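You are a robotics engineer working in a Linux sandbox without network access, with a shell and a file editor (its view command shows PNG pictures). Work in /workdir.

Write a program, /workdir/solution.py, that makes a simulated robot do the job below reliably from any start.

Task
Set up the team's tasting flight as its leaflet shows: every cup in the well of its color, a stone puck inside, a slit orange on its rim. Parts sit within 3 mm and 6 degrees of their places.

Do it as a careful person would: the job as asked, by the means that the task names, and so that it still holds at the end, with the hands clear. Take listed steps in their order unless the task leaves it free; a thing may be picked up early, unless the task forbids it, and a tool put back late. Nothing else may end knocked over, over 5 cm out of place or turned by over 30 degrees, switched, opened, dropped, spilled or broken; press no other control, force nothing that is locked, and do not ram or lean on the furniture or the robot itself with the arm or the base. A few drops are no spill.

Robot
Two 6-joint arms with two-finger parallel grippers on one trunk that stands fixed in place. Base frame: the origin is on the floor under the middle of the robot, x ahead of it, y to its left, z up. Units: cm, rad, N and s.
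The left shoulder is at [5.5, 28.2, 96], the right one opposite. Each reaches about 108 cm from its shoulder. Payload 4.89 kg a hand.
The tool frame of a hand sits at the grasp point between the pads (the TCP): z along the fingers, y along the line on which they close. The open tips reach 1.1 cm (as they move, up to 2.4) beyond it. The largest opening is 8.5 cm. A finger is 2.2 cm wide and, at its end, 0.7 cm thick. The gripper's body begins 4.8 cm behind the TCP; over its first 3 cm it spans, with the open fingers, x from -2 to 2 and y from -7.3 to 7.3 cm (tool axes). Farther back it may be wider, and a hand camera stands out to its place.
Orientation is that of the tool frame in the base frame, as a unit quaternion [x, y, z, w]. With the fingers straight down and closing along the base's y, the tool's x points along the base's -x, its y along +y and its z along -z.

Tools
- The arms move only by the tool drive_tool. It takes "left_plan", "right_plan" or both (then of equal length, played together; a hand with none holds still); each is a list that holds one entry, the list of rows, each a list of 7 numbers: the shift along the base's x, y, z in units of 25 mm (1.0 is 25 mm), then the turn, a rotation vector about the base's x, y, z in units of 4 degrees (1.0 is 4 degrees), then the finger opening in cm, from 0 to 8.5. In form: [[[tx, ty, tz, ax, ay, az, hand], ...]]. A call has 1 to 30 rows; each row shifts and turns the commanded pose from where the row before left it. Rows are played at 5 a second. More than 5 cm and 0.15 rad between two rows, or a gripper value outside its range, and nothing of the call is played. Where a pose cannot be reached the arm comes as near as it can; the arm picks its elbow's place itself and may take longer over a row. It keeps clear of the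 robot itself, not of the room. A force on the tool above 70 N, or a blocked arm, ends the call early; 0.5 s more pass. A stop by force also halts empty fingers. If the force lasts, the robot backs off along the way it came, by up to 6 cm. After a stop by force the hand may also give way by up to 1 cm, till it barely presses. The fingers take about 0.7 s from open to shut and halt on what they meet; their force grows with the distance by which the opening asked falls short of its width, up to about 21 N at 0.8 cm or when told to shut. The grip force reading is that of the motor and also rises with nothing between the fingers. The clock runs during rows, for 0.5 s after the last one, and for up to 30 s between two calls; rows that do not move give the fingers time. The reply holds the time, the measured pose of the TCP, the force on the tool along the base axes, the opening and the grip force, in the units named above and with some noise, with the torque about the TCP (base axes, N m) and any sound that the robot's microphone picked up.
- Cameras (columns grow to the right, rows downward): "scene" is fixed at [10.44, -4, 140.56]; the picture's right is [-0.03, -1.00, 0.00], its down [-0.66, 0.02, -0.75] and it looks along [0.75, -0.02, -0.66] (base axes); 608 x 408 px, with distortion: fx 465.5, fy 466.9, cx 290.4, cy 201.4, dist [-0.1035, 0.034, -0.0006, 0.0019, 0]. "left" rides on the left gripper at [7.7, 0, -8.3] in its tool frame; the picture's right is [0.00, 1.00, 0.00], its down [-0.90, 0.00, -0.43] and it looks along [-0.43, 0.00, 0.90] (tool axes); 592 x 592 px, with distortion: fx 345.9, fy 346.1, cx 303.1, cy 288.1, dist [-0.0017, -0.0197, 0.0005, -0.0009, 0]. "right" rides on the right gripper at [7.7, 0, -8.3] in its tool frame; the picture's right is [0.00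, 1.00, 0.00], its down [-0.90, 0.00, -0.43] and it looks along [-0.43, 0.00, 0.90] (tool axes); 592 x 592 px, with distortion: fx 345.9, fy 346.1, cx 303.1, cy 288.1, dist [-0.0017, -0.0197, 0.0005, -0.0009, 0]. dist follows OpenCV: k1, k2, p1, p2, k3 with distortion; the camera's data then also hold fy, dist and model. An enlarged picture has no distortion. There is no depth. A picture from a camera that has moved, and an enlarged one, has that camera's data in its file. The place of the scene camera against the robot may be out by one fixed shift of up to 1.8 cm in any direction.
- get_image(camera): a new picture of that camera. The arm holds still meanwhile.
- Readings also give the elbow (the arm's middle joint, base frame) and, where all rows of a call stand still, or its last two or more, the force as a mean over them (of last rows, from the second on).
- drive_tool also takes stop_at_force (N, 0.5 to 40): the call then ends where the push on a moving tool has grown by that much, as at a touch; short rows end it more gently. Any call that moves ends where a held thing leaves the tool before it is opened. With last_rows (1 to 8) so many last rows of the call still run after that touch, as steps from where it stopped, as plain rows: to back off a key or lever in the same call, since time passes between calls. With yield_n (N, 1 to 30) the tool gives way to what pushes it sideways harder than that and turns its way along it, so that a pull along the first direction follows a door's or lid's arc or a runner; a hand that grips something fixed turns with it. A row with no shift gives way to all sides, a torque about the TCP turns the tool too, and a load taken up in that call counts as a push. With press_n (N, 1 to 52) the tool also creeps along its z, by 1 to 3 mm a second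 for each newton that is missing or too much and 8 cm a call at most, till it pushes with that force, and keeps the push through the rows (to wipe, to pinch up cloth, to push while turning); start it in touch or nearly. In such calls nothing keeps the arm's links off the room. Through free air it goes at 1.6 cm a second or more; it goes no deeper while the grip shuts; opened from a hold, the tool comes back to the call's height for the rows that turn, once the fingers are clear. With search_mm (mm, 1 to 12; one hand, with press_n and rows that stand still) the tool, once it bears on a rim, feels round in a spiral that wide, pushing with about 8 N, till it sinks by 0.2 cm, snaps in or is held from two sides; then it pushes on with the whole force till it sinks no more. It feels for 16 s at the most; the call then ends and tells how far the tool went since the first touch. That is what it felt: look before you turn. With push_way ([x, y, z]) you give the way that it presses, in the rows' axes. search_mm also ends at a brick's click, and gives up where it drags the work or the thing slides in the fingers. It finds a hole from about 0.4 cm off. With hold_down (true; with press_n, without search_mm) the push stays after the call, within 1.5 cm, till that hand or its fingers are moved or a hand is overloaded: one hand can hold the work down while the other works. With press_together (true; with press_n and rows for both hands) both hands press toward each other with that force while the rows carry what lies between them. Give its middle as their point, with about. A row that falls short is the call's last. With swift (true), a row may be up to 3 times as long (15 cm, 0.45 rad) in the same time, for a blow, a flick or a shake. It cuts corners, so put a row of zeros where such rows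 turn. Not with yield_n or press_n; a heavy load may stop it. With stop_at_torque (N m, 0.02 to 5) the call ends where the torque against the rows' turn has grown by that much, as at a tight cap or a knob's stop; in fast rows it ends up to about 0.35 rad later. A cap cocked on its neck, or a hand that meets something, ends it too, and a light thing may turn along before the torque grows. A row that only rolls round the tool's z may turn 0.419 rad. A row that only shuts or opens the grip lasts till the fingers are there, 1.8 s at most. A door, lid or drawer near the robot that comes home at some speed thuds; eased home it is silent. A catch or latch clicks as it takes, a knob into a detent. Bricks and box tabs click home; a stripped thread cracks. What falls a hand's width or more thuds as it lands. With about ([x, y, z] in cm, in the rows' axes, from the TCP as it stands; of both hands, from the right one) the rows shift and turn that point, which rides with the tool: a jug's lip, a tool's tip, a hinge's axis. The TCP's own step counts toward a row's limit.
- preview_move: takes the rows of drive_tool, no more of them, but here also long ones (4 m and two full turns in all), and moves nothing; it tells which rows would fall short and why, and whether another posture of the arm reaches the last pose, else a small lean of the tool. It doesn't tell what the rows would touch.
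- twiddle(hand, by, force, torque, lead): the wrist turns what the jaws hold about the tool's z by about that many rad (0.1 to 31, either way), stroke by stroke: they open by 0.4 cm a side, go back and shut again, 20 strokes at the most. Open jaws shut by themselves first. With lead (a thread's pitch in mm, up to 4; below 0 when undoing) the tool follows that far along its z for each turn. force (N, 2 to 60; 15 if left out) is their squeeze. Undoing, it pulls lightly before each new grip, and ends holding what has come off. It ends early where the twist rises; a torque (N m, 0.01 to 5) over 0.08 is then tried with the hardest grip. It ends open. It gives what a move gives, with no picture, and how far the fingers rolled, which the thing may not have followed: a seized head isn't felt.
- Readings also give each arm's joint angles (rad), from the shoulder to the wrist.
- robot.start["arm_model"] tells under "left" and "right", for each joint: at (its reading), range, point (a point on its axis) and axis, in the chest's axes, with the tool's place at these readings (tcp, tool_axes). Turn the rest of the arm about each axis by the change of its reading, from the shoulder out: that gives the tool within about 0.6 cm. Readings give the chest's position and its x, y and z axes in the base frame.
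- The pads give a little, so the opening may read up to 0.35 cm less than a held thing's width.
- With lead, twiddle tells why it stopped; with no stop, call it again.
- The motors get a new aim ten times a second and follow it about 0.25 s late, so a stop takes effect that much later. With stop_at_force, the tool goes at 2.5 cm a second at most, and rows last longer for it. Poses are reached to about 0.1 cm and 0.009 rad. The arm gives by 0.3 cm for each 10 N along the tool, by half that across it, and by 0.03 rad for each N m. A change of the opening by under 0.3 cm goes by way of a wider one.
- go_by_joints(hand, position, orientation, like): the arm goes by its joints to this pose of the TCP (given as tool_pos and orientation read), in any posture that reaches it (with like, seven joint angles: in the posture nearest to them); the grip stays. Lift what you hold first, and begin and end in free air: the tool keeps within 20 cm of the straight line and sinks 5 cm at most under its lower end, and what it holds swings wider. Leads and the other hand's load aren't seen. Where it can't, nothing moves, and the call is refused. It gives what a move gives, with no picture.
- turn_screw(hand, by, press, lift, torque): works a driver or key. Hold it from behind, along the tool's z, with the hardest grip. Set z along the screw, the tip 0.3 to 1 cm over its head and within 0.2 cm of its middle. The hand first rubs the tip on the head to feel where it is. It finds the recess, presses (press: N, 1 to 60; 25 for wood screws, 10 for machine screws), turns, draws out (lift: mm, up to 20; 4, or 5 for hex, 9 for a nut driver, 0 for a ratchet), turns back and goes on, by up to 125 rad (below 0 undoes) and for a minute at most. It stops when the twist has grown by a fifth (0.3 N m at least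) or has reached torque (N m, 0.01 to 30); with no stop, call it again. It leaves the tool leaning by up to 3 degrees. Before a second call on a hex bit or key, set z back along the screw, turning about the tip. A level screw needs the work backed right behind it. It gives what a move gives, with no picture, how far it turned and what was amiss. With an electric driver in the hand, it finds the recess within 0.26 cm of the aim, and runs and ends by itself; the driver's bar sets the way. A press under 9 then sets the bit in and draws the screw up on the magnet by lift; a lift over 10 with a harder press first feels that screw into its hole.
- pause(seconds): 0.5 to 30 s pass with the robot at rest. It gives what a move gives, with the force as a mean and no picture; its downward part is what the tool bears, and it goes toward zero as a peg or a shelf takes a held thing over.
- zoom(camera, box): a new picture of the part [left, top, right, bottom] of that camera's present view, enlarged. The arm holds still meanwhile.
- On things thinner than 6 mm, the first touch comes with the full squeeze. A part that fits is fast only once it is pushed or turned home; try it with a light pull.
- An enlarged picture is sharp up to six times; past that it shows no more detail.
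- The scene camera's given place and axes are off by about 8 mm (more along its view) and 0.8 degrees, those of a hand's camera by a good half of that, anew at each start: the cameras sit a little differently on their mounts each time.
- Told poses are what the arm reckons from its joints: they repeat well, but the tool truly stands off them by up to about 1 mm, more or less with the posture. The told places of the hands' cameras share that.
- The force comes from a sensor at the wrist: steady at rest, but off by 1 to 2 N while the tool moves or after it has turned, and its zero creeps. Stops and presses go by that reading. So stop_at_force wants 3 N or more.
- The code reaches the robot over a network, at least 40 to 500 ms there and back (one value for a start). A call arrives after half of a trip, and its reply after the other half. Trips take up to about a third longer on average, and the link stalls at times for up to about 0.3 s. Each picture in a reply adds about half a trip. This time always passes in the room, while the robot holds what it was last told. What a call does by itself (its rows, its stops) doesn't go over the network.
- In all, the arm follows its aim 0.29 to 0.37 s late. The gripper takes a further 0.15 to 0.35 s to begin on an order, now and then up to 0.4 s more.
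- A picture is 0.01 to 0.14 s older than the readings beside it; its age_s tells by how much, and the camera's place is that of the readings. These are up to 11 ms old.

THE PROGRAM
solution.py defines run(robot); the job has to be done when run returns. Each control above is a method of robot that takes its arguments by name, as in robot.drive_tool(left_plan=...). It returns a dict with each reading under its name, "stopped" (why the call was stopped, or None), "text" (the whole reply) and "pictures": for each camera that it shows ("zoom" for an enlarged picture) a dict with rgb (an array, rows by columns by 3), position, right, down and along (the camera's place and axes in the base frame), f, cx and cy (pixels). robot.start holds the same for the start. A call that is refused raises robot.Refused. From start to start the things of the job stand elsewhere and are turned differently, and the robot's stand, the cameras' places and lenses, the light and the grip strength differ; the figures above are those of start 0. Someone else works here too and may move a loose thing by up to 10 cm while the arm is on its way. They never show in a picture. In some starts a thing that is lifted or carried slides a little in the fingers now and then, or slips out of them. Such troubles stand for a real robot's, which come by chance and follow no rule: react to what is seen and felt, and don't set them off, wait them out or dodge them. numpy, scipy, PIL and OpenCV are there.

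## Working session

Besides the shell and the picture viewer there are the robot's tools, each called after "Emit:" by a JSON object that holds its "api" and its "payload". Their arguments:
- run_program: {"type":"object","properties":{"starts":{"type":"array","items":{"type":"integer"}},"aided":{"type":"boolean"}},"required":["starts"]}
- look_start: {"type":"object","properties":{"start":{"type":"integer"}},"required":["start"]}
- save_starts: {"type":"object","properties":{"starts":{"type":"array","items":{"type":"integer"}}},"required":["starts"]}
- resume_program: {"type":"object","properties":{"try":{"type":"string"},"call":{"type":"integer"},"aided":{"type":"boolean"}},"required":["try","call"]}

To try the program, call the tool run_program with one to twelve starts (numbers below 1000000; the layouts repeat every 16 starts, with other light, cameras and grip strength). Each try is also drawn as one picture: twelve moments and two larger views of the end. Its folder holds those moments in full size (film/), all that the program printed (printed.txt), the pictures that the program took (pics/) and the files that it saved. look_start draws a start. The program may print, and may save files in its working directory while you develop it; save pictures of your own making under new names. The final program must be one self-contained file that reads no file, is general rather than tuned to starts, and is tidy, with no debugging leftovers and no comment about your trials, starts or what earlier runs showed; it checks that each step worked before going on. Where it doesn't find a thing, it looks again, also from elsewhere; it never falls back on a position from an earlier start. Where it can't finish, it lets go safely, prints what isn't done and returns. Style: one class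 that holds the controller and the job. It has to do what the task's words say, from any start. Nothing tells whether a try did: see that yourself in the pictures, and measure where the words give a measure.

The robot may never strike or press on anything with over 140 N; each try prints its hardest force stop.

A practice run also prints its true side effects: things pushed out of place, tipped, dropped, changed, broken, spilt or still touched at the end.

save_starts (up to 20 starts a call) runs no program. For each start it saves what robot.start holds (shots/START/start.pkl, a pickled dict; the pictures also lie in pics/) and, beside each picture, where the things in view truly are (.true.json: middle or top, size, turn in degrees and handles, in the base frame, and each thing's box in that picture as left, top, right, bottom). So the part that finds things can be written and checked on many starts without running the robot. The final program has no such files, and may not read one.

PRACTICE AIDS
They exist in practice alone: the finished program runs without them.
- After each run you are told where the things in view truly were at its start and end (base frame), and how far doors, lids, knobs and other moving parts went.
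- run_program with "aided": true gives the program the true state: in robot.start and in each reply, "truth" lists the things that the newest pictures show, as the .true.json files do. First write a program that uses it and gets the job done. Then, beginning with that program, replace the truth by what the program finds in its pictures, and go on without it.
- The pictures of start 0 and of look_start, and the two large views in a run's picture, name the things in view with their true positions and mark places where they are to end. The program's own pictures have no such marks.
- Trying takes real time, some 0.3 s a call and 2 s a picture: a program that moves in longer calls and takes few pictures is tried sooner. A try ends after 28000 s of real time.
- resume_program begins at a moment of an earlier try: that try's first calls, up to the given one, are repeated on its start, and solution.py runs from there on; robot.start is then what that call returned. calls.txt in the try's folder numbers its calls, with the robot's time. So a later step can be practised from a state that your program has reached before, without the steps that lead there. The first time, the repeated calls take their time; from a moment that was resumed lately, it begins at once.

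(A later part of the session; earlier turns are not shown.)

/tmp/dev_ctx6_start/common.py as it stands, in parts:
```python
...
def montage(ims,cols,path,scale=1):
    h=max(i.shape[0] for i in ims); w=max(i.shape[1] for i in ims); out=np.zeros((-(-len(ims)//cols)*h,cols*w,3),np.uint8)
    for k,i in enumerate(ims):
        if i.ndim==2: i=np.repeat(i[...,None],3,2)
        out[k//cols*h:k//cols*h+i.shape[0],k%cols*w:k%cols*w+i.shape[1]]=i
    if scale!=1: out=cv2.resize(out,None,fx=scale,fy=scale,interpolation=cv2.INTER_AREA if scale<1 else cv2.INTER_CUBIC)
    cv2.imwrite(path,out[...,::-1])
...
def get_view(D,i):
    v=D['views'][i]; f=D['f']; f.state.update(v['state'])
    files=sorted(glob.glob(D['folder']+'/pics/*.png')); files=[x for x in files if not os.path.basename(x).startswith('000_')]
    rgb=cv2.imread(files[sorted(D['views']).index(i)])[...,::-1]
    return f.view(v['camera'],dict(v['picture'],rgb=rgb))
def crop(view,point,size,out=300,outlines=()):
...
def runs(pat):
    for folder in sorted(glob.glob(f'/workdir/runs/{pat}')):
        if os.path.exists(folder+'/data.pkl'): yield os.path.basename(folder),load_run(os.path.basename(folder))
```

Emit:
{"api": "run_program", "payload": {"starts": [122,123,124,125,126,127,128,129,130,131], "aided": true}}

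```text
start 122: the program ran to its end; ended at 468 s after 189 calls; force stops 0; side effects: none; picture: runs/028_start122/film.png
truly, at the start (base frame, cm): red tasting cup middle [93.6, -4.1, 76.8], turned -63.0 degrees; chilling stone puck middle [94.8, 25.2, 74.8], turned -66.0 degrees; orange half-wheel middle [67.1, -7.8, 75.9], turned 6.0 degrees; yellow tasting cup middle [66.0, 17.5, 76.8], turned 148.0 degrees; chilling stone puck middle [66.0, 36.3, 74.8], turned -98.0 degrees; orange half-wheel middle [67.6, -12.2, 75.9], turned 6.0 degrees; green tasting cup middle [92.8, -18.6, 76.8], turned -69.0 degrees; chilling stone puck middle [63.7, -0.6, 74.8], turned 144.0 degrees; orange half-wheel middle [68.0, -16.6, 75.9], turned 6.0 degrees; pink tasting cup middle [94.2, 11.0, 76.8], turned -85.0 degrees; chilling stone puck middle [66.7, 8.2, 74.8], turned 34.0 degrees; orange half-wheel middle [68.4, -20.9, 75.9], turned 6.0 degrees; blue tasting cup middle [70.7, 0.2, 76.8], turned 110.0 degrees; chilling stone puck middle [63.8, 24.4, 74.8], turned -4.0 degrees; orange half-wheel middle [68.9, -25.3, 75.9], turned 6.0 degrees; garnish rest middle [68.0, -16.6, 74.6], turned -84.0 degrees
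truly, at the end (base frame, cm): red tasting cup middle [80.1, 16.8, 77.7], turned -53.0 degrees; chilling stone puck middle [93.3, 23.1, 74.8], turned -64.0 degrees; orange half-wheel middle [67.1, -7.8, 75.9], turned 6.0 degrees; yellow tasting cup middle [80.0, 8.3, 77.7], turned 138.0 degrees; chilling stone puck middle [75.9, 24.1, 75.5], turned -86.0 degrees; orange half-wheel middle [67.6, -12.2, 75.9], turned 6.0 degrees; green tasting cup middle [79.9, 0.0, 77.7], turned -49.0 degrees; chilling stone puck middle [71.2, 2.4, 74.8], turned 150.0 degrees; orange half-wheel middle [68.0, -16.6, 75.9], turned 6.0 degrees; pink tasting cup middle [80.0, -8.4, 77.7], turned -105.0 degrees; chilling stone puck middle [67.4, 7.5, 74.8], turned 35.0 degrees; orange half-wheel middle [68.4, -20.9, 75.9], turned 6.0 degrees; blue tasting cup middle [80.1, -16.7, 77.7], turned 101.0 degrees; chilling stone puck middle [72.1, 17.9, 74.8], turned -13.0 degrees; orange half-wheel middle [68.9, -25.3, 75.9], turned 6.0 degrees

start 123: the program ran to its end; ended at 264 s after 112 calls; force stops 0; side effects: none; picture: runs/028_start123/film.png
truly, at the start (base frame, cm): red tasting cup middle [91.5, -7.6, 76.8], turned 156.0 degrees; chilling stone puck middle [46.3, 12.7, 74.8], turned -173.0 degrees; orange half-wheel middle [73.4, -31.3, 75.9], turned 32.0 degrees; yellow tasting cup middle [68.8, 13.4, 76.8], turned -48.0 degrees; chilling stone puck middle [45.0, -4.0, 74.8], turned 46.0 degrees; orange half-wheel middle [75.8, -35.0, 75.9], turned 32.0 degrees; green tasting cup middle [100.8, -19.8, 76.8], turned 177.0 degrees; chilling stone puck middle [56.7, -21.3, 74.8], turned -98.0 degrees; orange half-wheel middle [78.2, -38.7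, 75.9], turned 32.0 degrees; pink tasting cup middle [72.5, 6.4, 76.8], turned 150.0 degrees; chilling stone puck middle [51.9, -6.6, 74.8], turned 157.0 degrees; orange half-wheel middle [80.5, -42.4, 75.9], turned 32.0 degrees; blue tasting cup middle [81.8, -1.0, 76.8], turned -109.0 degrees; chilling stone puck middle [69.2, -25.9, 74.8], turned -34.0 degrees; orange half-wheel middle [82.9, -46.2, 75.9], turned 32.0 degrees; hockey stick serving board middle [74.2, -13.2, 74.9], turned -45.0 degrees
truly, at the end (base frame, cm): red tasting cup middle [86.1, -3.8, 76.8], turned 156.0 degrees; chilling stone puck middle [46.3, 12.7, 74.8], turned -173.0 degrees; orange half-wheel middle [73.4, -31.3, 75.9], turned 32.0 degrees; yellow tasting cup middle [69.0, -4.3, 77.7], turned -53.0 degrees; chilling stone puck middle [45.0, -4.0, 74.8], turned 46.0 degrees; orange half-wheel middle [75.8, -35.0, 75.9], turned 32.0 degrees; green tasting cup middle [83.3, -16.8, 76.8], turned -136.0 degrees; chilling stone puck middle [56.7, -21.3, 74.8], turned -98.0 degrees; orange half-wheel middle [78.2, -38.7, 75.9], turned 32.0 degrees; pink tasting cup middle [83.2, -8.9, 76.6], turned 134.0 degrees; chilling stone puck middle [51.9, -6.6, 74.8], turned 157.0 degrees; orange half-wheel middle [80.5, -42.4, 75.9], turned 32.0 degrees; blue tasting cup middle [82.9, -27.3, 78.1], turned -126.0 degrees; chilling stone puck middle [69.2, -25.9, 74.8], turned -34.0 degrees; orange half-wheel middle [82.9, -46.2, 75.9], turned 32.0 degrees; hockey stick serving board middle [74.2, -13.2, 74.9], turned -45.0 degrees

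start 124: the program ran to its end; ended at 461 s after 193 calls; force stops 0; side effects: none; picture: runs/028_start124/film.png
truly, at the start (base frame, cm): red tasting cup middle [93.4, -0.5, 76.8], turned -74.0 degrees; chilling stone puck middle [45.4, 8.6, 74.8], turned 3.0 degrees; orange half-wheel middle [80.7, -25.5, 75.9], turned 49.0 degrees; yellow tasting cup middle [72.0, 23.5, 76.8], turned 158.0 degrees; chilling stone puck middle [55.1, -3.3, 74.8], turned 9.0 degrees; orange half-wheel middle [84.0, -28.4, 75.9], turned 49.0 degrees; green tasting cup middle [97.0, -8.4, 76.8], turned -42.0 degrees; chilling stone puck middle [62.2, -2.8, 74.8], turned 56.0 degrees; orange half-wheel middle [87.3, -31.3, 75.9], turned 49.0 degrees; pink tasting cup middle [77.1, 16.6, 76.8], turned -168.0 degrees; chilling stone puck middle [53.6, 4.0, 74.8], turned 28.0 degrees; orange half-wheel middle [90.6, -34.2, 75.9], turned 49.0 degrees; blue tasting cup middle [84.5, 5.4, 76.8], turned -51.0 degrees; chilling stone puck middle [73.6, -23.0, 74.8], turned -20.0 degrees; orange half-wheel middle [93.9, -37.1, 75.9], turned 49.0 degrees; garnish rest middle [87.3, -31.3, 74.6], turned -41.0 degrees
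truly, at the end (base frame, cm): red tasting cup middle [66.0, 4.8, 77.7], turned -64.0 degrees; chilling stone puck middle [47.9, 17.5, 74.8], turned 1.0 degrees; orange half-wheel middle [80.7, -25.5, 75.9], turned 49.0 degrees; yellow tasting cup middle [71.8, -1.1, 77.7], turned 138.0 degrees; chilling stone puck middle [55.2, -3.2, 74.8], turned 6.0 degrees; orange half-wheel middle [84.0, -28.4, 75.9], turned 49.0 degrees; green tasting cup middle [77.9, -7.0, 77.7], turned -32.0 degrees; chilling stone puck middle [75.1, -3.9, 76.6], turned 55.0 degrees; pink tasting cup middle [83.7, -13.0, 77.7], turned -178.0 degrees; chilling stone puck middle [57.5, 2.1, 74.8], turned 22.0 degrees; orange half-wheel middle [90.6, -34.2, 75.9], turned 49.0 degrees; blue tasting cup middle [89.6, -19.0, 77.7], turned -71.0 degrees; chilling stone puck middle [71.2, -10.6, 74.8], turned 150.0 degrees; orange half-wheel middle [93.9, -37.1, 75.9], turned 49.0 degrees; hockey stick serving board middle [81.2, -6.2, 74.9], turned -45.0 degrees; garnish rest middle [87.3, -31.3, 74.6], turned -41.0 degrees

start 125: the program ran to its end; ended at 499 s after 222 calls; force stops 0; side effects: none; picture: runs/028_start125/film.png
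truly, at the start (base frame, cm): red tasting cup middle [64.6, -15.9, 76.8], turned -9.0 degrees; chilling stone puck middle [50.9, -2.7, 74.8], turned -4.0 degrees; orange half-wheel middle [78.0, -30.9, 75.9], turned 44.0 degrees; yellow tasting cup middle [69.4, 16.2, 76.8], turned 28.0 degrees; chilling stone puck middle [71.3, -20.8, 74.8], turned -120.0 degrees; orange half-wheel middle [81.0, -34.0, 75.9], turned 44.0 degrees; green tasting cup middle [93.4, -6.0, 76.8], turned 5.0 degrees; chilling stone puck middle [58.1, -7.8, 74.8], turned 9.0 degrees; orange half-wheel middle [84.1, -37.2, 75.9], turned 44.0 degrees; pink tasting cup middle [76.4, 6.9, 76.8], turned -21.0 degrees; chilling stone puck middle [44.8, 13.2, 74.8], turned -115.0 degrees; orange half-wheel middle [87.2, -40.3, 75.9], turned 44.0 degrees; blue tasting cup middle [84.9, 3.2, 76.8], turned -51.0 degrees; chilling stone puck middle [54.7, -13.1, 74.8], turned 43.0 degrees; orange half-wheel middle [90.3, -43.5, 75.9], turned 44.0 degrees; hockey stick serving board middle [77.7, -9.7, 74.9], turned -45.0 degrees
truly, at the end (base frame, cm): red tasting cup middle [62.4, 1.3, 77.7], turned 1.0 degrees; chilling stone puck middle [70.1, -9.9, 76.6], turned -15.0 degrees; orange half-wheel middle [78.0, -30.9, 75.9], turned 44.0 degrees; yellow tasting cup middle [68.4, -4.7, 77.7], turned 8.0 degrees; chilling stone puck middle [70.8, -18.5, 74.8], turned -116.0 degrees; orange half-wheel middle [81.0, -34.0, 75.9], turned 44.0 degrees; green tasting cup middle [74.3, -10.6, 77.7], turned 5.0 degrees; chilling stone puck middle [64.3, -5.9, 76.6], turned 8.0 degrees; orange half-wheel middle [84.1, -37.2, 75.9], turned 44.0 degrees; pink tasting cup middle [80.2, -16.6, 77.7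], turned -31.0 degrees; chilling stone puck middle [73.4, -6.5, 76.6], turned -109.0 degrees; orange half-wheel middle [87.2, -40.3, 75.9], turned 44.0 degrees; blue tasting cup middle [86.1, -22.5, 77.7], turned -69.0 degrees; chilling stone puck middle [58.1, -8.4, 74.8], turned 46.0 degrees; orange half-wheel middle [90.3, -43.5, 75.9], turned 44.0 degrees; hockey stick serving board middle [77.7, -9.7, 74.9], turned -45.0 degrees

start 126: the program ran to its end; ended at 194 s after 96 calls; force stops 0; side effects: none; picture: runs/028_start126/film.png
truly, at the start (base frame, cm): red tasting cup middle [92.0, -3.2, 76.8], turned -45.0 degrees; chilling stone puck middle [48.4, 2.9, 74.8], turned 135.0 degrees; orange half-wheel middle [80.0, -24.5, 75.9], turned 45.0 degrees; yellow tasting cup middle [76.4, 19.5, 76.8], turned 133.0 degrees; chilling stone puck middle [48.0, 15.5, 74.8], turned 160.0 degrees; orange half-wheel middle [83.1, -27.6, 75.9], turned 45.0 degrees; green tasting cup middle [100.5, -11.9, 76.8], turned -60.0 degrees; chilling stone puck middle [66.3, -14.2, 74.8], turned -37.0 degrees; orange half-wheel middle [86.2, -30.8, 75.9], turned 45.0 degrees; pink tasting cup middle [79.5, 10.8, 76.8], turned -57.0 degrees; chilling stone puck middle [40.9, 9.4, 74.8], turned 71.0 degrees; orange half-wheel middle [89.3, -33.9, 75.9], turned 45.0 degrees; blue tasting cup middle [88.9, 5.5, 76.8], turned -29.0 degrees; chilling stone puck middle [62.4, -3.2, 74.8], turned -172.0 degrees; orange half-wheel middle [92.3, -37.0, 75.9], turned 45.0 degrees
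truly, at the end (base frame, cm): red tasting cup middle [92.2, -9.5, 76.8], turned -42.0 degrees; chilling stone puck middle [48.4, 2.9, 74.8], turned 135.0 degrees; orange half-wheel middle [80.0, -24.5, 75.9], turned 45.0 degrees; yellow tasting cup middle [76.0, 16.1, 76.8], turned 130.0 degrees; chilling stone puck middle [48.0, 15.5, 74.8], turned 160.0 degrees; orange half-wheel middle [83.1, -27.6, 75.9], turned 45.0 degrees; green tasting cup middle [98.8, -14.6, 76.6], turned 143.0 degrees; chilling stone puck middle [66.3, -14.2, 74.8], turned -37.0 degrees; orange half-wheel middle [86.2, -30.8, 75.9], turned 45.0 degrees; pink tasting cup middle [82.4, -2.0, 76.8], turned -68.0 degrees; chilling stone puck middle [40.9, 9.4, 74.8], turned 71.0 degrees; orange half-wheel middle [89.3, -33.9, 75.9], turned 45.0 degrees; blue tasting cup middle [89.1, 1.2, 76.8], turned -28.0 degrees; chilling stone puck middle [62.4, -3.2, 74.8], turned -172.0 degrees; orange half-wheel middle [92.3, -37.0, 75.9], turned 45.0 degrees

start 127: the program ran to its end; ended at 227 s after 113 calls; force stops 0; side effects: none; picture: runs/028_start127/film.png
truly, at the start (base frame, cm): red tasting cup middle [75.6, 60.9, 76.8], turned -17.0 degrees; chilling stone puck middle [55.5, 31.8, 74.8], turned 29.0 degrees; orange half-wheel middle [79.9, 33.9, 75.9], turned 81.0 degrees; yellow tasting cup middle [28.8, 31.8, 76.8], turned -30.0 degrees; chilling stone puck middle [42.5, 36.2, 74.8], turned -123.0 degrees; orange half-wheel middle [84.3, 33.2, 75.9], turned 81.0 degrees; green tasting cup middle [87.8, 61.3, 76.8], turned 9.0 degrees; chilling stone puck middle [69.4, 30.4, 74.8], turned 29.0 degrees; orange half-wheel middle [88.6, 32.5,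 75.9], turned 81.0 degrees; pink tasting cup middle [51.5, 60.5, 76.8], turned 8.0 degrees; chilling stone puck middle [43.1, 30.3, 74.8], turned -58.0 degrees; orange half-wheel middle [93.0, 31.8, 75.9], turned 81.0 degrees; blue tasting cup middle [65.3, 61.8, 76.8], turned 46.0 degrees; chilling stone puck middle [63.5, 34.4, 74.8], turned 15.0 degrees; orange half-wheel middle [97.3, 31.1, 75.9], turned 81.0 degrees; tasting flight leaflet middle [63.1, 78.7, 87.3], turned -3.0 degrees
truly, at the end (base frame, cm): red tasting cup middle [74.4, 64.2, 76.8], turned -18.0 degrees; chilling stone puck middle [55.5, 31.8, 74.8], turned 29.0 degrees; orange half-wheel middle [79.9, 33.9, 75.9], turned 81.0 degrees; yellow tasting cup middle [36.0, 33.8, 76.8], turned -30.0 degrees; chilling stone puck middle [42.5, 36.2, 74.8], turned -123.0 degrees; orange half-wheel middle [84.3, 33.2, 75.9], turned 81.0 degrees; green tasting cup middle [69.3, 56.0, 76.6], turned 92.0 degrees; chilling stone puck middle [69.4, 30.4, 74.8], turned 29.0 degrees; orange half-wheel middle [88.6, 32.5, 75.9], turned 81.0 degrees; pink tasting cup middle [54.4, 59.8, 76.8], turned 7.0 degrees; chilling stone puck middle [43.1, 30.3, 74.8], turned -58.0 degrees; orange half-wheel middle [93.0, 31.8, 75.9], turned 81.0 degrees; blue tasting cup middle [81.5, 55.2, 76.6], turned 0.0 degrees; chilling stone puck middle [63.5, 34.4, 74.8], turned 15.0 degrees; orange half-wheel middle [97.3, 31.1, 75.9], turned 81.0 degrees; hockey stick serving board middle [66.8, 48.1, 74.9], turned 0.0 degrees

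start 128: the program ran to its end; ended at 238 s after 108 calls; force stops 0; side effects: none; picture: runs/028_start128/film.png
truly, at the start (base frame, cm): red tasting cup middle [88.8, -3.8, 76.8], turned -42.0 degrees; chilling stone puck middle [50.0, -3.5, 74.8], turned 171.0 degrees; orange half-wheel middle [75.4, -32.5, 75.9], turned 46.0 degrees; yellow tasting cup middle [77.2, 21.4, 76.8], turned 43.0 degrees; chilling stone puck middle [53.2, -11.0, 74.8], turned 16.0 degrees; orange half-wheel middle [78.5, -35.6, 75.9], turned 46.0 degrees; green tasting cup middle [96.3, -9.1, 76.8], turned -104.0 degrees; chilling stone puck middle [71.4, -27.7, 74.8], turned 117.0 degrees; orange half-wheel middle [81.7, -38.7, 75.9], turned 46.0 degrees; pink tasting cup middle [77.1, 9.5, 76.8], turned 103.0 degrees; chilling stone puck middle [61.6, -18.7, 74.8], turned -47.0 degrees; orange half-wheel middle [84.8, -41.8, 75.9], turned 46.0 degrees; blue tasting cup middle [81.9, 1.4, 76.8], turned -39.0 degrees; chilling stone puck middle [68.8, -16.4, 74.8], turned -161.0 degrees; orange half-wheel middle [88.0, -44.8, 75.9], turned 46.0 degrees; hockey stick serving board middle [77.7, -9.7, 74.9], turned -45.0 degrees
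truly, at the end (base frame, cm): red tasting cup middle [76.8, -3.4, 77.1], turned -33.0 degrees; chilling stone puck middle [50.0, -3.5, 74.8], turned 171.0 degrees; orange half-wheel middle [75.4, -32.5, 75.9], turned 46.0 degrees; yellow tasting cup middle [73.9, 2.4, 76.8], turned 50.0 degrees; chilling stone puck middle [53.2, -11.0, 74.8], turned 16.0 degrees; orange half-wheel middle [78.5, -35.6, 75.9], turned 46.0 degrees; green tasting cup middle [81.8, -8.7, 76.8], turned -76.0 degrees; chilling stone puck middle [71.4, -27.7, 74.8], turned 117.0 degrees; orange half-wheel middle [81.7, -38.7, 75.9], turned 46.0 degrees; pink tasting cup middle [79.4, -14.3, 78.6], turned 85.0 degrees; chilling stone puck middle [61.6, -18.7, 74.8], turned -47.0 degrees; orange half-wheel middle [84.8, -41.8, 75.9], turned 46.0 degrees; blue tasting cup middle [81.9, 1.4, 76.8], turned -39.0 degrees; chilling stone puck middle [68.8, -16.4, 74.8], turned -161.0 degrees; orange half-wheel middle [88.0, -44.8, 75.9], turned 46.0 degrees; hockey stick serving board middle [77.7, -9.7, 74.9], turned -45.0 degrees

start 129: the program ran to its end; ended at 252 s after 104 calls; force stops 0; side effects: none; picture: runs/028_start129/film.png
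truly, at the start (base frame, cm): red tasting cup middle [96.5, 2.3, 76.8], turned -131.0 degrees; chilling stone puck middle [66.2, -4.3, 74.8], turned -71.0 degrees; orange half-wheel middle [81.7, -24.3, 75.9], turned 52.0 degrees; yellow tasting cup middle [77.9, 22.0, 76.8], turned -65.0 degrees; chilling stone puck middle [57.2, 5.7, 74.8], turned 47.0 degrees; orange half-wheel middle [85.2, -27.0, 75.9], turned 52.0 degrees; green tasting cup middle [103.4, -2.1, 76.8], turned -27.0 degrees; chilling stone puck middle [64.3, -11.2, 74.8], turned -14.0 degrees; orange half-wheel middle [88.7, -29.7, 75.9], turned 52.0 degrees; pink tasting cup middle [86.2, 15.2, 76.8], turned -49.0 degrees; chilling stone puck middle [50.2, 8.9, 74.8], turned 72.0 degrees; orange half-wheel middle [92.2, -32.3, 75.9], turned 52.0 degrees; blue tasting cup middle [91.1, 8.9, 76.8], turned -23.0 degrees; chilling stone puck middle [73.2, -11.9, 74.8], turned 96.0 degrees; orange half-wheel middle [95.6, -35.0, 75.9], turned 52.0 degrees
truly, at the end (base frame, cm): red tasting cup middle [69.4, 8.4, 77.7], turned -136.0 degrees; chilling stone puck middle [66.2, -4.3, 74.8], turned -71.0 degrees; orange half-wheel middle [81.7, -24.3, 75.9], turned 52.0 degrees; yellow tasting cup middle [77.9, 22.0, 76.8], turned -65.0 degrees; chilling stone puck middle [57.2, 5.7, 74.8], turned 47.0 degrees; orange half-wheel middle [85.2, -27.0, 75.9], turned 52.0 degrees; green tasting cup middle [81.4, -3.5, 77.7], turned -17.0 degrees; chilling stone puck middle [64.3, -11.2, 74.8], turned -14.0 degrees; orange half-wheel middle [88.7, -29.7, 75.9], turned 52.0 degrees; pink tasting cup middle [81.0, 10.8, 76.8], turned -51.0 degrees; chilling stone puck middle [50.2, 8.9, 74.8],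 turned 72.0 degrees; orange half-wheel middle [92.2, -32.3, 75.9], turned 52.0 degrees; blue tasting cup middle [93.2, -15.4, 77.7], turned -33.0 degrees; chilling stone puck middle [73.2, -11.9, 74.8], turned 96.0 degrees; orange half-wheel middle [95.6, -35.0, 75.9], turned 52.0 degrees; hockey stick serving board middle [84.8, -2.6, 74.9], turned -45.0 degrees
plan)
           ~~~~~~~~~~~~^^^^^^
  File "solution.py", line 1330, in take
    self.sight(self.look(hand), outline, part.pose, [0.3, 0.3, 0, 0, 0], part.kind)
    ~~~~~~~~~~^^^^^^^^^^^^^^^^^^^^^^^^^^^^^^^^^^^^^^^^^^^^^^^^^^^^^^^^^^^^^^^^^^^^^
  File "solution.py", line 1304, in sight
    raise Trouble(f"the {what} is not where it should be")
<run_path>.Trouble: the cup is not where it should be

start 130: the program ran to its end; ended at 389 s after 182 calls; force stops 0; side effects: none; picture: runs/028_start130/film.png
truly, at the start (base frame, cm): red tasting cup middle [86.4, -8.2, 76.8], turned -26.0 degrees; chilling stone puck middle [38.6, -0.1, 74.8], turned 51.0 degrees; orange half-wheel middle [69.0, -30.1, 75.9], turned 39.0 degrees; yellow tasting cup middle [65.5, 16.2, 76.8], turned 12.0 degrees; chilling stone puck middle [40.9, 7.7, 74.8], turned 85.0 degrees; orange half-wheel middle [71.8, -33.5, 75.9], turned 39.0 degrees; green tasting cup middle [98.5, -19.4, 76.8], turned 48.0 degrees; chilling stone puck middle [64.6, -24.4, 74.8], turned 150.0 degrees; orange half-wheel middle [74.5, -36.9, 75.9], turned 39.0 degrees; pink tasting cup middle [74.1, 7.0, 76.8], turned -139.0 degrees; chilling stone puck middle [46.5, -12.5, 74.8], turned 97.0 degrees; orange half-wheel middle [77.3, -40.4, 75.9], turned 39.0 degrees; blue tasting cup middle [80.4, -0.5, 76.8], turned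 -43.0 degrees; chilling stone puck middle [56.2, -12.4, 74.8], turned 81.0 degrees; orange half-wheel middle [80.1, -43.8, 75.9], turned 39.0 degrees; garnish rest middle [74.5, -36.9, 74.6], turned -51.0 degrees
truly, at the end (base frame, cm): red tasting cup middle [58.8, -2.2, 77.7], turned -16.0 degrees; chilling stone puck middle [44.9, -1.2, 74.8], turned 57.0 degrees; orange half-wheel middle [69.0, -30.1, 75.9], turned 39.0 degrees; yellow tasting cup middle [64.7, -8.2, 77.7], turned -7.0 degrees; chilling stone puck middle [43.8, 6.0, 74.8], turned 89.0 degrees; orange half-wheel middle [71.8, -33.5, 75.9], turned 39.0 degrees; green tasting cup middle [70.7, -14.1, 77.7], turned 58.0 degrees; chilling stone puck middle [65.9, -23.4, 74.8], turned 138.0 degrees; orange half-wheel middle [74.5, -36.9, 75.9], turned 39.0 degrees; pink tasting cup middle [76.7, -20.1, 77.7], turned -159.0 degrees; chilling stone puck middle [61.2, -17.3, 74.8], turned 98.0 degrees; orange half-wheel middle [77.3, -40.4, 75.9], turned 39.0 degrees; blue tasting cup middle [82.5, -26.0, 77.7], turned -64.0 degrees; chilling stone puck middle [55.8, -11.5, 74.8], turned 67.0 degrees; orange half-wheel middle [80.1, -43.8, 75.9], turned 39.0 degrees

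start 131: the program ran to its end; ended at 483 s after 215 calls; force stops 0; side effects: none; picture: runs/028_start131/film.png
truly, at the start (base frame, cm): red tasting cup middle [78.6, -14.1, 76.8], turned 7.0 degrees; chilling stone puck middle [71.1, -4.3, 74.8], turned 28.0 degrees; orange half-wheel middle [84.2, -21.5, 75.9], turned 47.0 degrees; yellow tasting cup middle [78.5, 25.3, 76.8], turned 71.0 degrees; chilling stone puck middle [63.2, 1.7, 74.8], turned -112.0 degrees; orange half-wheel middle [87.4, -24.5, 75.9], turned 47.0 degrees; green tasting cup middle [102.6, -1.1, 76.8], turned -104.0 degrees; chilling stone puck middle [55.6, 7.7, 74.8], turned 92.0 degrees; orange half-wheel middle [90.6, -27.5, 75.9], turned 47.0 degrees; pink tasting cup middle [85.2, 15.5, 76.8], turned -96.0 degrees; chilling stone puck middle [72.9, -9.9, 74.8], turned 41.0 degrees; orange half-wheel middle [93.8, -30.5, 75.9], turned 47.0 degrees; blue tasting cup middle [92.8, 8.0, 76.8], turned -67.0 degrees; chilling stone puck middle [72.9, -18.0, 74.8], turned -140.0 degrees; orange half-wheel middle [96.9, -33.6, 75.9], turned 47.0 degrees; garnish rest middle [90.6, -27.5, 74.6], turned -43.0 degrees
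truly, at the end (base frame, cm): red tasting cup middle [69.4, 8.3, 77.7], turned 27.0 degrees; chilling stone puck middle [67.7, -4.7, 74.8], turned -123.0 degrees; orange half-wheel middle [84.2, -21.5, 75.9], turned 47.0 degrees; yellow tasting cup middle [75.3, 2.4, 77.7], turned 49.0 degrees; chilling stone puck middle [70.5, 4.4, 77.3], turned -165.0 degrees; orange half-wheel middle [87.4, -24.5, 75.9], turned 47.0 degrees; green tasting cup middle [81.4, -3.6, 77.7], turned -94.0 degrees; chilling stone puck middle [75.8, 2.4, 77.1], turned 137.0 degrees; orange half-wheel middle [90.6, -27.5, 75.9], turned 47.0 degrees; pink tasting cup middle [87.3, -9.5, 77.7], turned -106.0 degrees; chilling stone puck middle [75.0, -6.3, 75.5], turned 101.0 degrees; orange half-wheel middle [93.8, -30.5, 75.9], turned 47.0 degrees; blue tasting cup middle [93.2, -15.5, 77.7], turned -77.0 degrees; chilling stone puck middle [65.4, -14.0, 74.8], turned -99.0 degrees; orange half-wheel middle [96.9, -33.6, 75.9], turned 47.0 degrees; hockey stick serving board middle [84.8, -2.6, 74.9], turned -45.0 degrees
```

```bash
cd /workdir; for d in runs/028_start*; do echo $d; grep -E "FELL|TROUBLE|Error" $d/trace.txt | grep -v "did not arrive (the held" | cut -c1-200; done
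```

```text
runs/028_start122
FELL puck from b[-0.26 -6.99  0.  ] b[ -7.49 -12.64   0.8 ] t0
FELL puck from b[-13.7   -2.82   0.  ] b[-17.89  -7.93   0.8 ] t0
FELL puck from b[-18.48   2.82   0.  ] b[-24.09  -4.13   1.5 ] t90
FELL puck from b[-2.15 -7.4   0.  ] b[-2.39 -8.84  0.8 ] t0
FELL puck from b[-17.98   9.16   0.  ] b[-23.08  13.27   0.8 ] t0
runs/028_start123
FELL cup from b[5.38 3.28 0.  ] b[10.82  7.01  2.8 ] t0
FELL cup from b[ 1.94 13.96  0.  ] b[ 3.6  18.17  2.8 ] t0
FELL cup from b[-5.16  0.96  0.  ] b[-8.13  5.71  3.7 ] t35
FELL cup from b[10.29  2.68  0.  ] b[ 5.16 12.52  2.6 ] t90
FELL cup from b[20.05 -0.29  0.  ] b[17.97 -0.7   4.1 ] t75
runs/028_start124
TROUBLE the puck did not come up
FELL puck from b[-18.69 -13.3    0.  ] b[-18.65 -13.27   0.8 ] t0
FELL puck from b[-15.86  -5.83   0.  ] b[-20.78  -7.9    0.8 ] t0
TROUBLE the puck is not where it should be
FELL puck from b[-33.93 -11.8    0.  ] b[-38.47  -3.85   0.8 ] t0
FELL puck from b[2.19 4.9  0.  ] b[-4.12  0.34  2.6 ] t0
FELL puck from b[-3.99  2.14  0.  ] b[-2.12 -7.15  0.8 ] t180
runs/028_start125
FELL puck from b[-7.54  1.89  0.  ] b[-10.37  -3.78   2.6 ] t0
FELL puck from b[2.35 0.15 0.  ] b[-3.45 -2.5   2.6 ] t0
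FELL puck from b[-2.67 -4.09  0.  ] b[ 3.14 -8.08  0.8 ] t0
FELL puck from b[-14.04  -3.83   0.  ] b[-12.98  -9.94   0.8 ] t0
FELL puck from b[3.41 1.39 0.  ] b[-3.53  2.24  2.6 ] t180
runs/028_start126
FELL cup from b[ 5.29 -2.49  0.  ] b[20.18  9.59  2.6 ] t90
TROUBLE the cup is not where it should be
FELL cup from b[ 7.14 13.12  0.  ] b[11.91  8.51  2.8 ] t0
FELL cup from b[ 5.54 10.26  0.  ] b[ 2.14 13.86  2.8 ] t0
FELL cup from b[6.14 3.06 0.  ] b[-0.32  6.85  2.8 ] t0
FELL cup from b[-13.61  10.57   0.  ] b[-17.67  15.09   2.8 ] t0
runs/028_start127
FELL cup from b[-23.99  -7.76   0.  ] b[-28.99 -11.22   2.8 ] t0
FELL cup from b[20.08  0.47  0.  ] b[15.51 10.18  2.6 ] t90
FELL cup from b[ 2.38 10.88  0.  ] b[ 9.41 19.18  2.8 ] t0; b[16.51 10.18  2.6 ] t90
FELL cup from b[10.76  6.39  0.  ] b[ 4.31 10.98  2.6 ] t90
FELL cup from b[-5.17 10.72  0.  ] b[-10.59  14.78   2.8 ] t0
runs/028_start128
FELL cup from b[-0.43 -0.61  0.  ] b[4.3  6.74 3.5 ] t23
FELL cup from b[-8.16  6.5   0.  ] b[-3.26  6.96  3.1 ] t77
FELL cup from b[-8.6   6.12  0.  ] b[-9.41  9.01  2.8 ] t0
TROUBLE the hand met something over the cup
FELL cup from b[-3.11 13.94  0.  ] 
FELL cup from b[10.77 -2.38  0.  ] b[6.28 1.09 4.6 ] t0
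runs/028_start129
runs/028_start130
FELL puck from b[-27.34  -3.2    0.  ] b[-33.27  -4.79   0.8 ] t0
FELL puck from b[ 2.59 -5.52  0.  ] b[-4.49 -8.94  0.8 ] t0
FELL puck from b[-22.17  -5.66   0.  ] b[-27.4  -9.1   0.8] t0
FELL puck from b[-8.37 -0.82  0.  ] b[-12.41  -8.67   0.8 ] t0
FELL puck from b[ 3.71 -2.66  0.  ] b[ 3.15 -9.93  0.8 ] t0
runs/028_start131
FELL puck from b[-3.09 -0.98  0.  ] b[-2.39 -6.01  1.5 ] t41
FELL puck from b[-15.57   2.23   0.  ] b[-15.83  -2.08   7.3 ] t0
FELL puck from b[-6.6  -4.37  0.  ] b[ -3.84 -18.67   0.8 ] t0
FELL puck from b[-3.54  2.19  0.  ] b[-13.29  -2.07   3.3 ] t90; b[-8.13  0.27  3.1 ] t180
FELL puck from b[-12.98   0.02   0.  ] b[ -8.81 -10.48   0.8 ] t180
```

```bash
cd /workdir
cat dev/common.py; cat dev/x_drop_body.py | head -40; cat dev/t66.py | head -40
```

```text
import sys,pickle,glob,numpy as np,cv2,os
sys.path.insert(0,'/workdir/dev')
src=''.join(open(f).read() for f in sorted(glob.glob('/workdir/dev/p[0-9]_*.py')))
exec(compile(src,'flight','exec'))
np.set_printoptions(precision=2,suppress=True,linewidth=200)
class FakeRobot:
    class Refused(Exception): pass
    def __init__(s,start): s.start=start
def surveys(only=None):
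    for p in sorted(glob.glob('/workdir/runs/008_start*/survey.pkl')):
        n=int(p.split('start')[-1].split('/')[0])
        if only and n not in only: continue
        yield n,pickle.load(open(p,'rb'))
def montage(ims,cols,path,scale=1):
    h=max(i.shape[0] for i in ims); w=max(i.shape[1] for i in ims); out=np.zeros((-(-len(ims)//cols)*h,cols*w,3),np.uint8)
    for k,i in enumerate(ims):
        if i.ndim==2: i=np.repeat(i[...,None],3,2)
        out[k//cols*h:k//cols*h+i.shape[0],k%cols*w:k%cols*w+i.shape[1]]=i
    if scale!=1: out=cv2.resize(out,None,fx=scale,fy=scale,interpolation=cv2.INTER_AREA if scale<1 else cv2.INTER_CUBIC)
    cv2.imwrite(path,out[...,::-1])
def reload_view(f,v):
    if v.camera!='scene': f.state.update(v.state)
    pic=dict(rgb=v.rgb,position=v.told_position,right=v.told_axes[:,0],down=v.told_axes[:,1],along=v.told_axes[:,2],f=v.focal[0],fy=v.focal[1],cx=v.centre[0],cy=v.centre[1],dist=v.dist)
    w=f.view(v.camera,pic); w.state=getattr(v,'state',None); return w
def truth_of(d):
    T={}
    for t in d['truth']:
        for a in t or []: T[(a['name'],tuple(np.round(a['centre'],0)))]=a
    return list(T.values())
def draw(im,view,outline,pose,col=(0,255,255),k=1):
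    pose=np.array(pose,float); L=outline((view.position-pose[:3])@upright(pose))
    for u in project(view,pose[:3]+L[:,:3]@upright(pose).T):
        if np.isfinite(u).all(): cv2.circle(im,tuple(np.round((u+.5)*k-.5).astype(int)),0 if k<3 else 1,col,-1)
def load_run(name):
    folder=f'/workdir/runs/{name}' if os.path.isdir(f'/workdir/runs/{name}') else sorted(glob.glob(f'/workdir/runs/{name}*'))[0]; D=pickle.load(open(folder+'/data.pkl','rb')); D['folder']=folder
    f=TastingFlight(FakeRobot(D['start'])); f.mount=D['mount']; f.board=D['board']; D['f']=f
    D['reply']={c:r for c,_,r in D['calls']}
    return D
def get_view(D,i):
    v=D['views'][i]; f=D['f']; f.state.update(v['state'])
    files=sorted(glob.glob(D['folder']+'/pics/*.png')); files=[x for x in files if not os.path.basename(x).startswith('000_')]
    rgb=cv2.imread(files[sorted(D['views']).index(i)])[...,::-1]
    return f.view(v['camera'],dict(v['picture'],rgb=rgb))
def crop(view,point,size,out=300,outlines=()):
    u=project(view,np.array(point[:3],float)); s=view.focal[0]/np.linalg.norm(view.position-point[:3])*size; k=out/s
    M=np.array([[k,0,out/2-k*u[0]],[0,k,out/2-k*u[1]]]); im=cv2.warpAffine(view.rgb,M,(out,out),flags=cv2.INTER_CUBIC)
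    for o,pose,*col in outlines:
        pose=np.array(pose,float); L=o((view.position-pose[:3])@upright(pose))
        for p in project(view,pose[:3]+L[:,:3]@upright(pose).T):
            if np.isfinite(p).all(): cv2.circle(im,tuple(np.round(M@[*p,1]).astype(int)),0,col[0] if col else (0,255,255),-1)
    return im

def runs(pat):
    for folder in sorted(glob.glob(f'/workdir/runs/{pat}')):
        if os.path.exists(folder+'/data.pkl'): yield os.path.basename(folder),load_run(os.path.basename(folder))

class Dropper(Traced):
    """Lets things fall in mid-carry."""
    armed = None

    def call(self, control, **arguments):
        for hand in HANDS:
            rows = arguments.get(hand + "_plan", [[]])[0]
            if self.armed is not None and self.load[hand] and len(rows) > 3 and sys._getframe(2).f_code.co_name in self.armed[1] \
                    and "stop_at_force" not in arguments:
                first = int(self.armed[0] * (len(rows) - 3))
                for row in rows[first:first + 5]:
                    row[6] = width_of(self.load[hand].part.kind) + 0.45
                TRACE.append(f"DROP {self.load[hand].part.kind} call {self.count + 1} row {first}/{len(rows)}")
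                self.armed = None
        return super().call(control, **arguments)
from common import *
import re
rows=[]
for folder in sorted(glob.glob('/workdir/runs/02[02]_*'))+sorted(glob.glob('/workdir/runs/023_*')):
    D=pickle.load(open(folder+'/data.pkl','rb')); g=[];F=[];last=[]
    for hand in HANDS:
        run=[]
        for c,k,r in D['calls']:
            gap=r.get(hand+'_finger_gap')
            if gap is None: continue
            if 0.3<gap<0.8 and r[hand+'_grasp_force']>8: run.append((gap,r[hand+'_grasp_force']))
            elif run: g.append(run[0][0]); last.append(run[-1][0]); F.append(max(x[1] for x in run)); run=[]
    if g: rows.append((np.mean(F),folder[-12:],np.mean(g),np.mean(last),min(last)))
for r in sorted(rows)[::3]+sorted(rows)[-4:]: print('%.0f %s %.2f %.2f %.2f'%r)
```

```bash
cd /workdir; ls runs/028_start123/pics | head -8; ls runs/028_start123/pics | wc -l; cat > dev/t70.py <<'E'
from common import *
ims={'cup':[],'puck':[]}
for name,D in runs('028_*'):
    for c in D.get('cases',[]):
        t=c['truth']; kind='cup' if 'cup' in t['name'] else 'puck'
        print(name,t['name'],t['centre'],t['yaw'],t['tilt'],c['close'],{k:v for k,v in t.items() if k not in('name','centre','yaw','tilt','box')})
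        row=[crop(get_view(D,i),t['centre'],12,200) for i in c['close']]
        ims[kind]+=row+[np.zeros((200,200,3),np.uint8)]*(3-len(row))
montage(ims['cup'],6,'/tmp/cups.png'); montage(ims['puck'],6,'/tmp/pucks.png')
E
cd dev && python3 t70.py
```

```text
000_left.json
000_left.png
000_right.json
000_right.png
000_scene.json
000_scene.png
004_scene.json
004_scene.png
86
028_start122 chilling stone puck [75.9, 24.1, 75.5] -86.0 90 [155, 157, 159] {'size': [3.0, 3.0, 1.6], 'foot_top_z': [73.5, 77.5]}
028_start123 yellow tasting cup [69.0, -4.3, 77.7] -53.0 35 [68, 70, 72] {'size': [5.2, 5.2, 5.6], 'foot_top_z': [73.7, 81.7]}
028_start123 pink tasting cup [83.2, -8.9, 76.6] 134.0 90 [88, 90, 92] {'size': [5.2, 5.2, 5.6], 'foot_top_z': [73.9, 79.4]}
028_start123 blue tasting cup [82.9, -27.3, 78.1] -126.0 75 [108, 110, 112] {'size': [5.2, 5.2, 5.6], 'foot_top_z': [74.5, 81.7]}
028_start124 chilling stone puck [75.1, -3.9, 76.6] 55.0 0 [168, 170, 172] {'size': [3.0, 3.0, 1.6], 'foot_top_z': [75.8, 77.4]}
028_start124 chilling stone puck [71.2, -10.6, 74.8] 150.0 180 [189, 191, 193] {'size': [3.0, 3.0, 1.6], 'foot_top_z': [74.0, 75.6]}
028_start125 chilling stone puck [64.3, -5.9, 76.6] 8.0 0 [146, 148, 150] {'size': [3.0, 3.0, 1.6], 'foot_top_z': [75.8, 77.4]}
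028_start125 chilling stone puck [70.1, -9.9, 76.6] -15.0 0 [167, 169, 171] {'size': [3.0, 3.0, 1.6], 'foot_top_z': [75.8, 77.4]}
028_start125 chilling stone puck [73.4, -6.5, 76.6] -109.0 180 [218, 220, 222] {'size': [3.0, 3.0, 1.6], 'foot_top_z': [75.8, 77.4]}
028_start126 green tasting cup [98.8, -14.6, 76.6] 143.0 90 [40, 42, 44] {'size': [5.2, 5.2, 5.6], 'foot_top_z': [73.3, 79.9]}
028_start127 blue tasting cup [80.5, 55.2, 76.6] 0.0 90 [55, 57, 59] {'size': [5.2, 5.2, 5.6], 'foot_top_z': [73.2, 80.0]}
028_start127 blue tasting cup [81.5, 55.2, 76.6] 0.0 90 [75, 77, 79] {'size': [5.2, 5.2, 5.6], 'foot_top_z': [72.9, 80.3]}
028_start127 green tasting cup [69.3, 56.0, 76.6] 92.0 90 [95, 97, 99] {'size': [5.2, 5.2, 5.6], 'foot_top_z': [73.1, 80.1]}
028_start128 green tasting cup [82.0, -8.9, 77.5] -105.0 23 [40, 42, 44] {'size': [5.2, 5.2, 5.6], 'foot_top_z': [73.6, 81.5]}
028_start128 red tasting cup [76.8, -3.4, 77.1] -33.0 77 [60, 62, 64] {'size': [5.2, 5.2, 5.6], 'foot_top_z': [72.9, 81.3]}
028_start128 pink tasting cup [79.4, -14.3, 78.6] 85.0 0 [104, 106, 108] {'size': [5.2, 5.2, 5.6], 'foot_top_z': [75.8, 81.4]}
028_start131 chilling stone puck [75.4, -6.1, 75.5] 57.0 41 [124, 126, 128] {'size': [3.0, 3.0, 1.6], 'foot_top_z': [73.7, 77.3]}
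028_start131 chilling stone puck [68.7, 6.2, 81.3] -118.0 0 [145, 147, 149] {'size': [3.0, 3.0, 1.6], 'foot_top_z': [80.5, 82.1]}
028_start131 chilling stone puck [70.5, 4.4, 77.3] -165.0 90 [182, 184, 186] {'size': [3.0, 3.0, 1.6], 'foot_top_z': [75.2, 79.4]}
028_start131 chilling stone puck [75.8, 2.4, 77.1] 137.0 180 [189, 191, 193] {'size': [3.0, 3.0, 1.6], 'foot_top_z': [76.3, 77.9]}
028_start131 chilling stone puck [67.7, -4.7, 74.8] -123.0 180 [211, 213, 215] {'size': [3.0, 3.0, 1.6], 'foot_top_z': [74.0, 75.6]}
```

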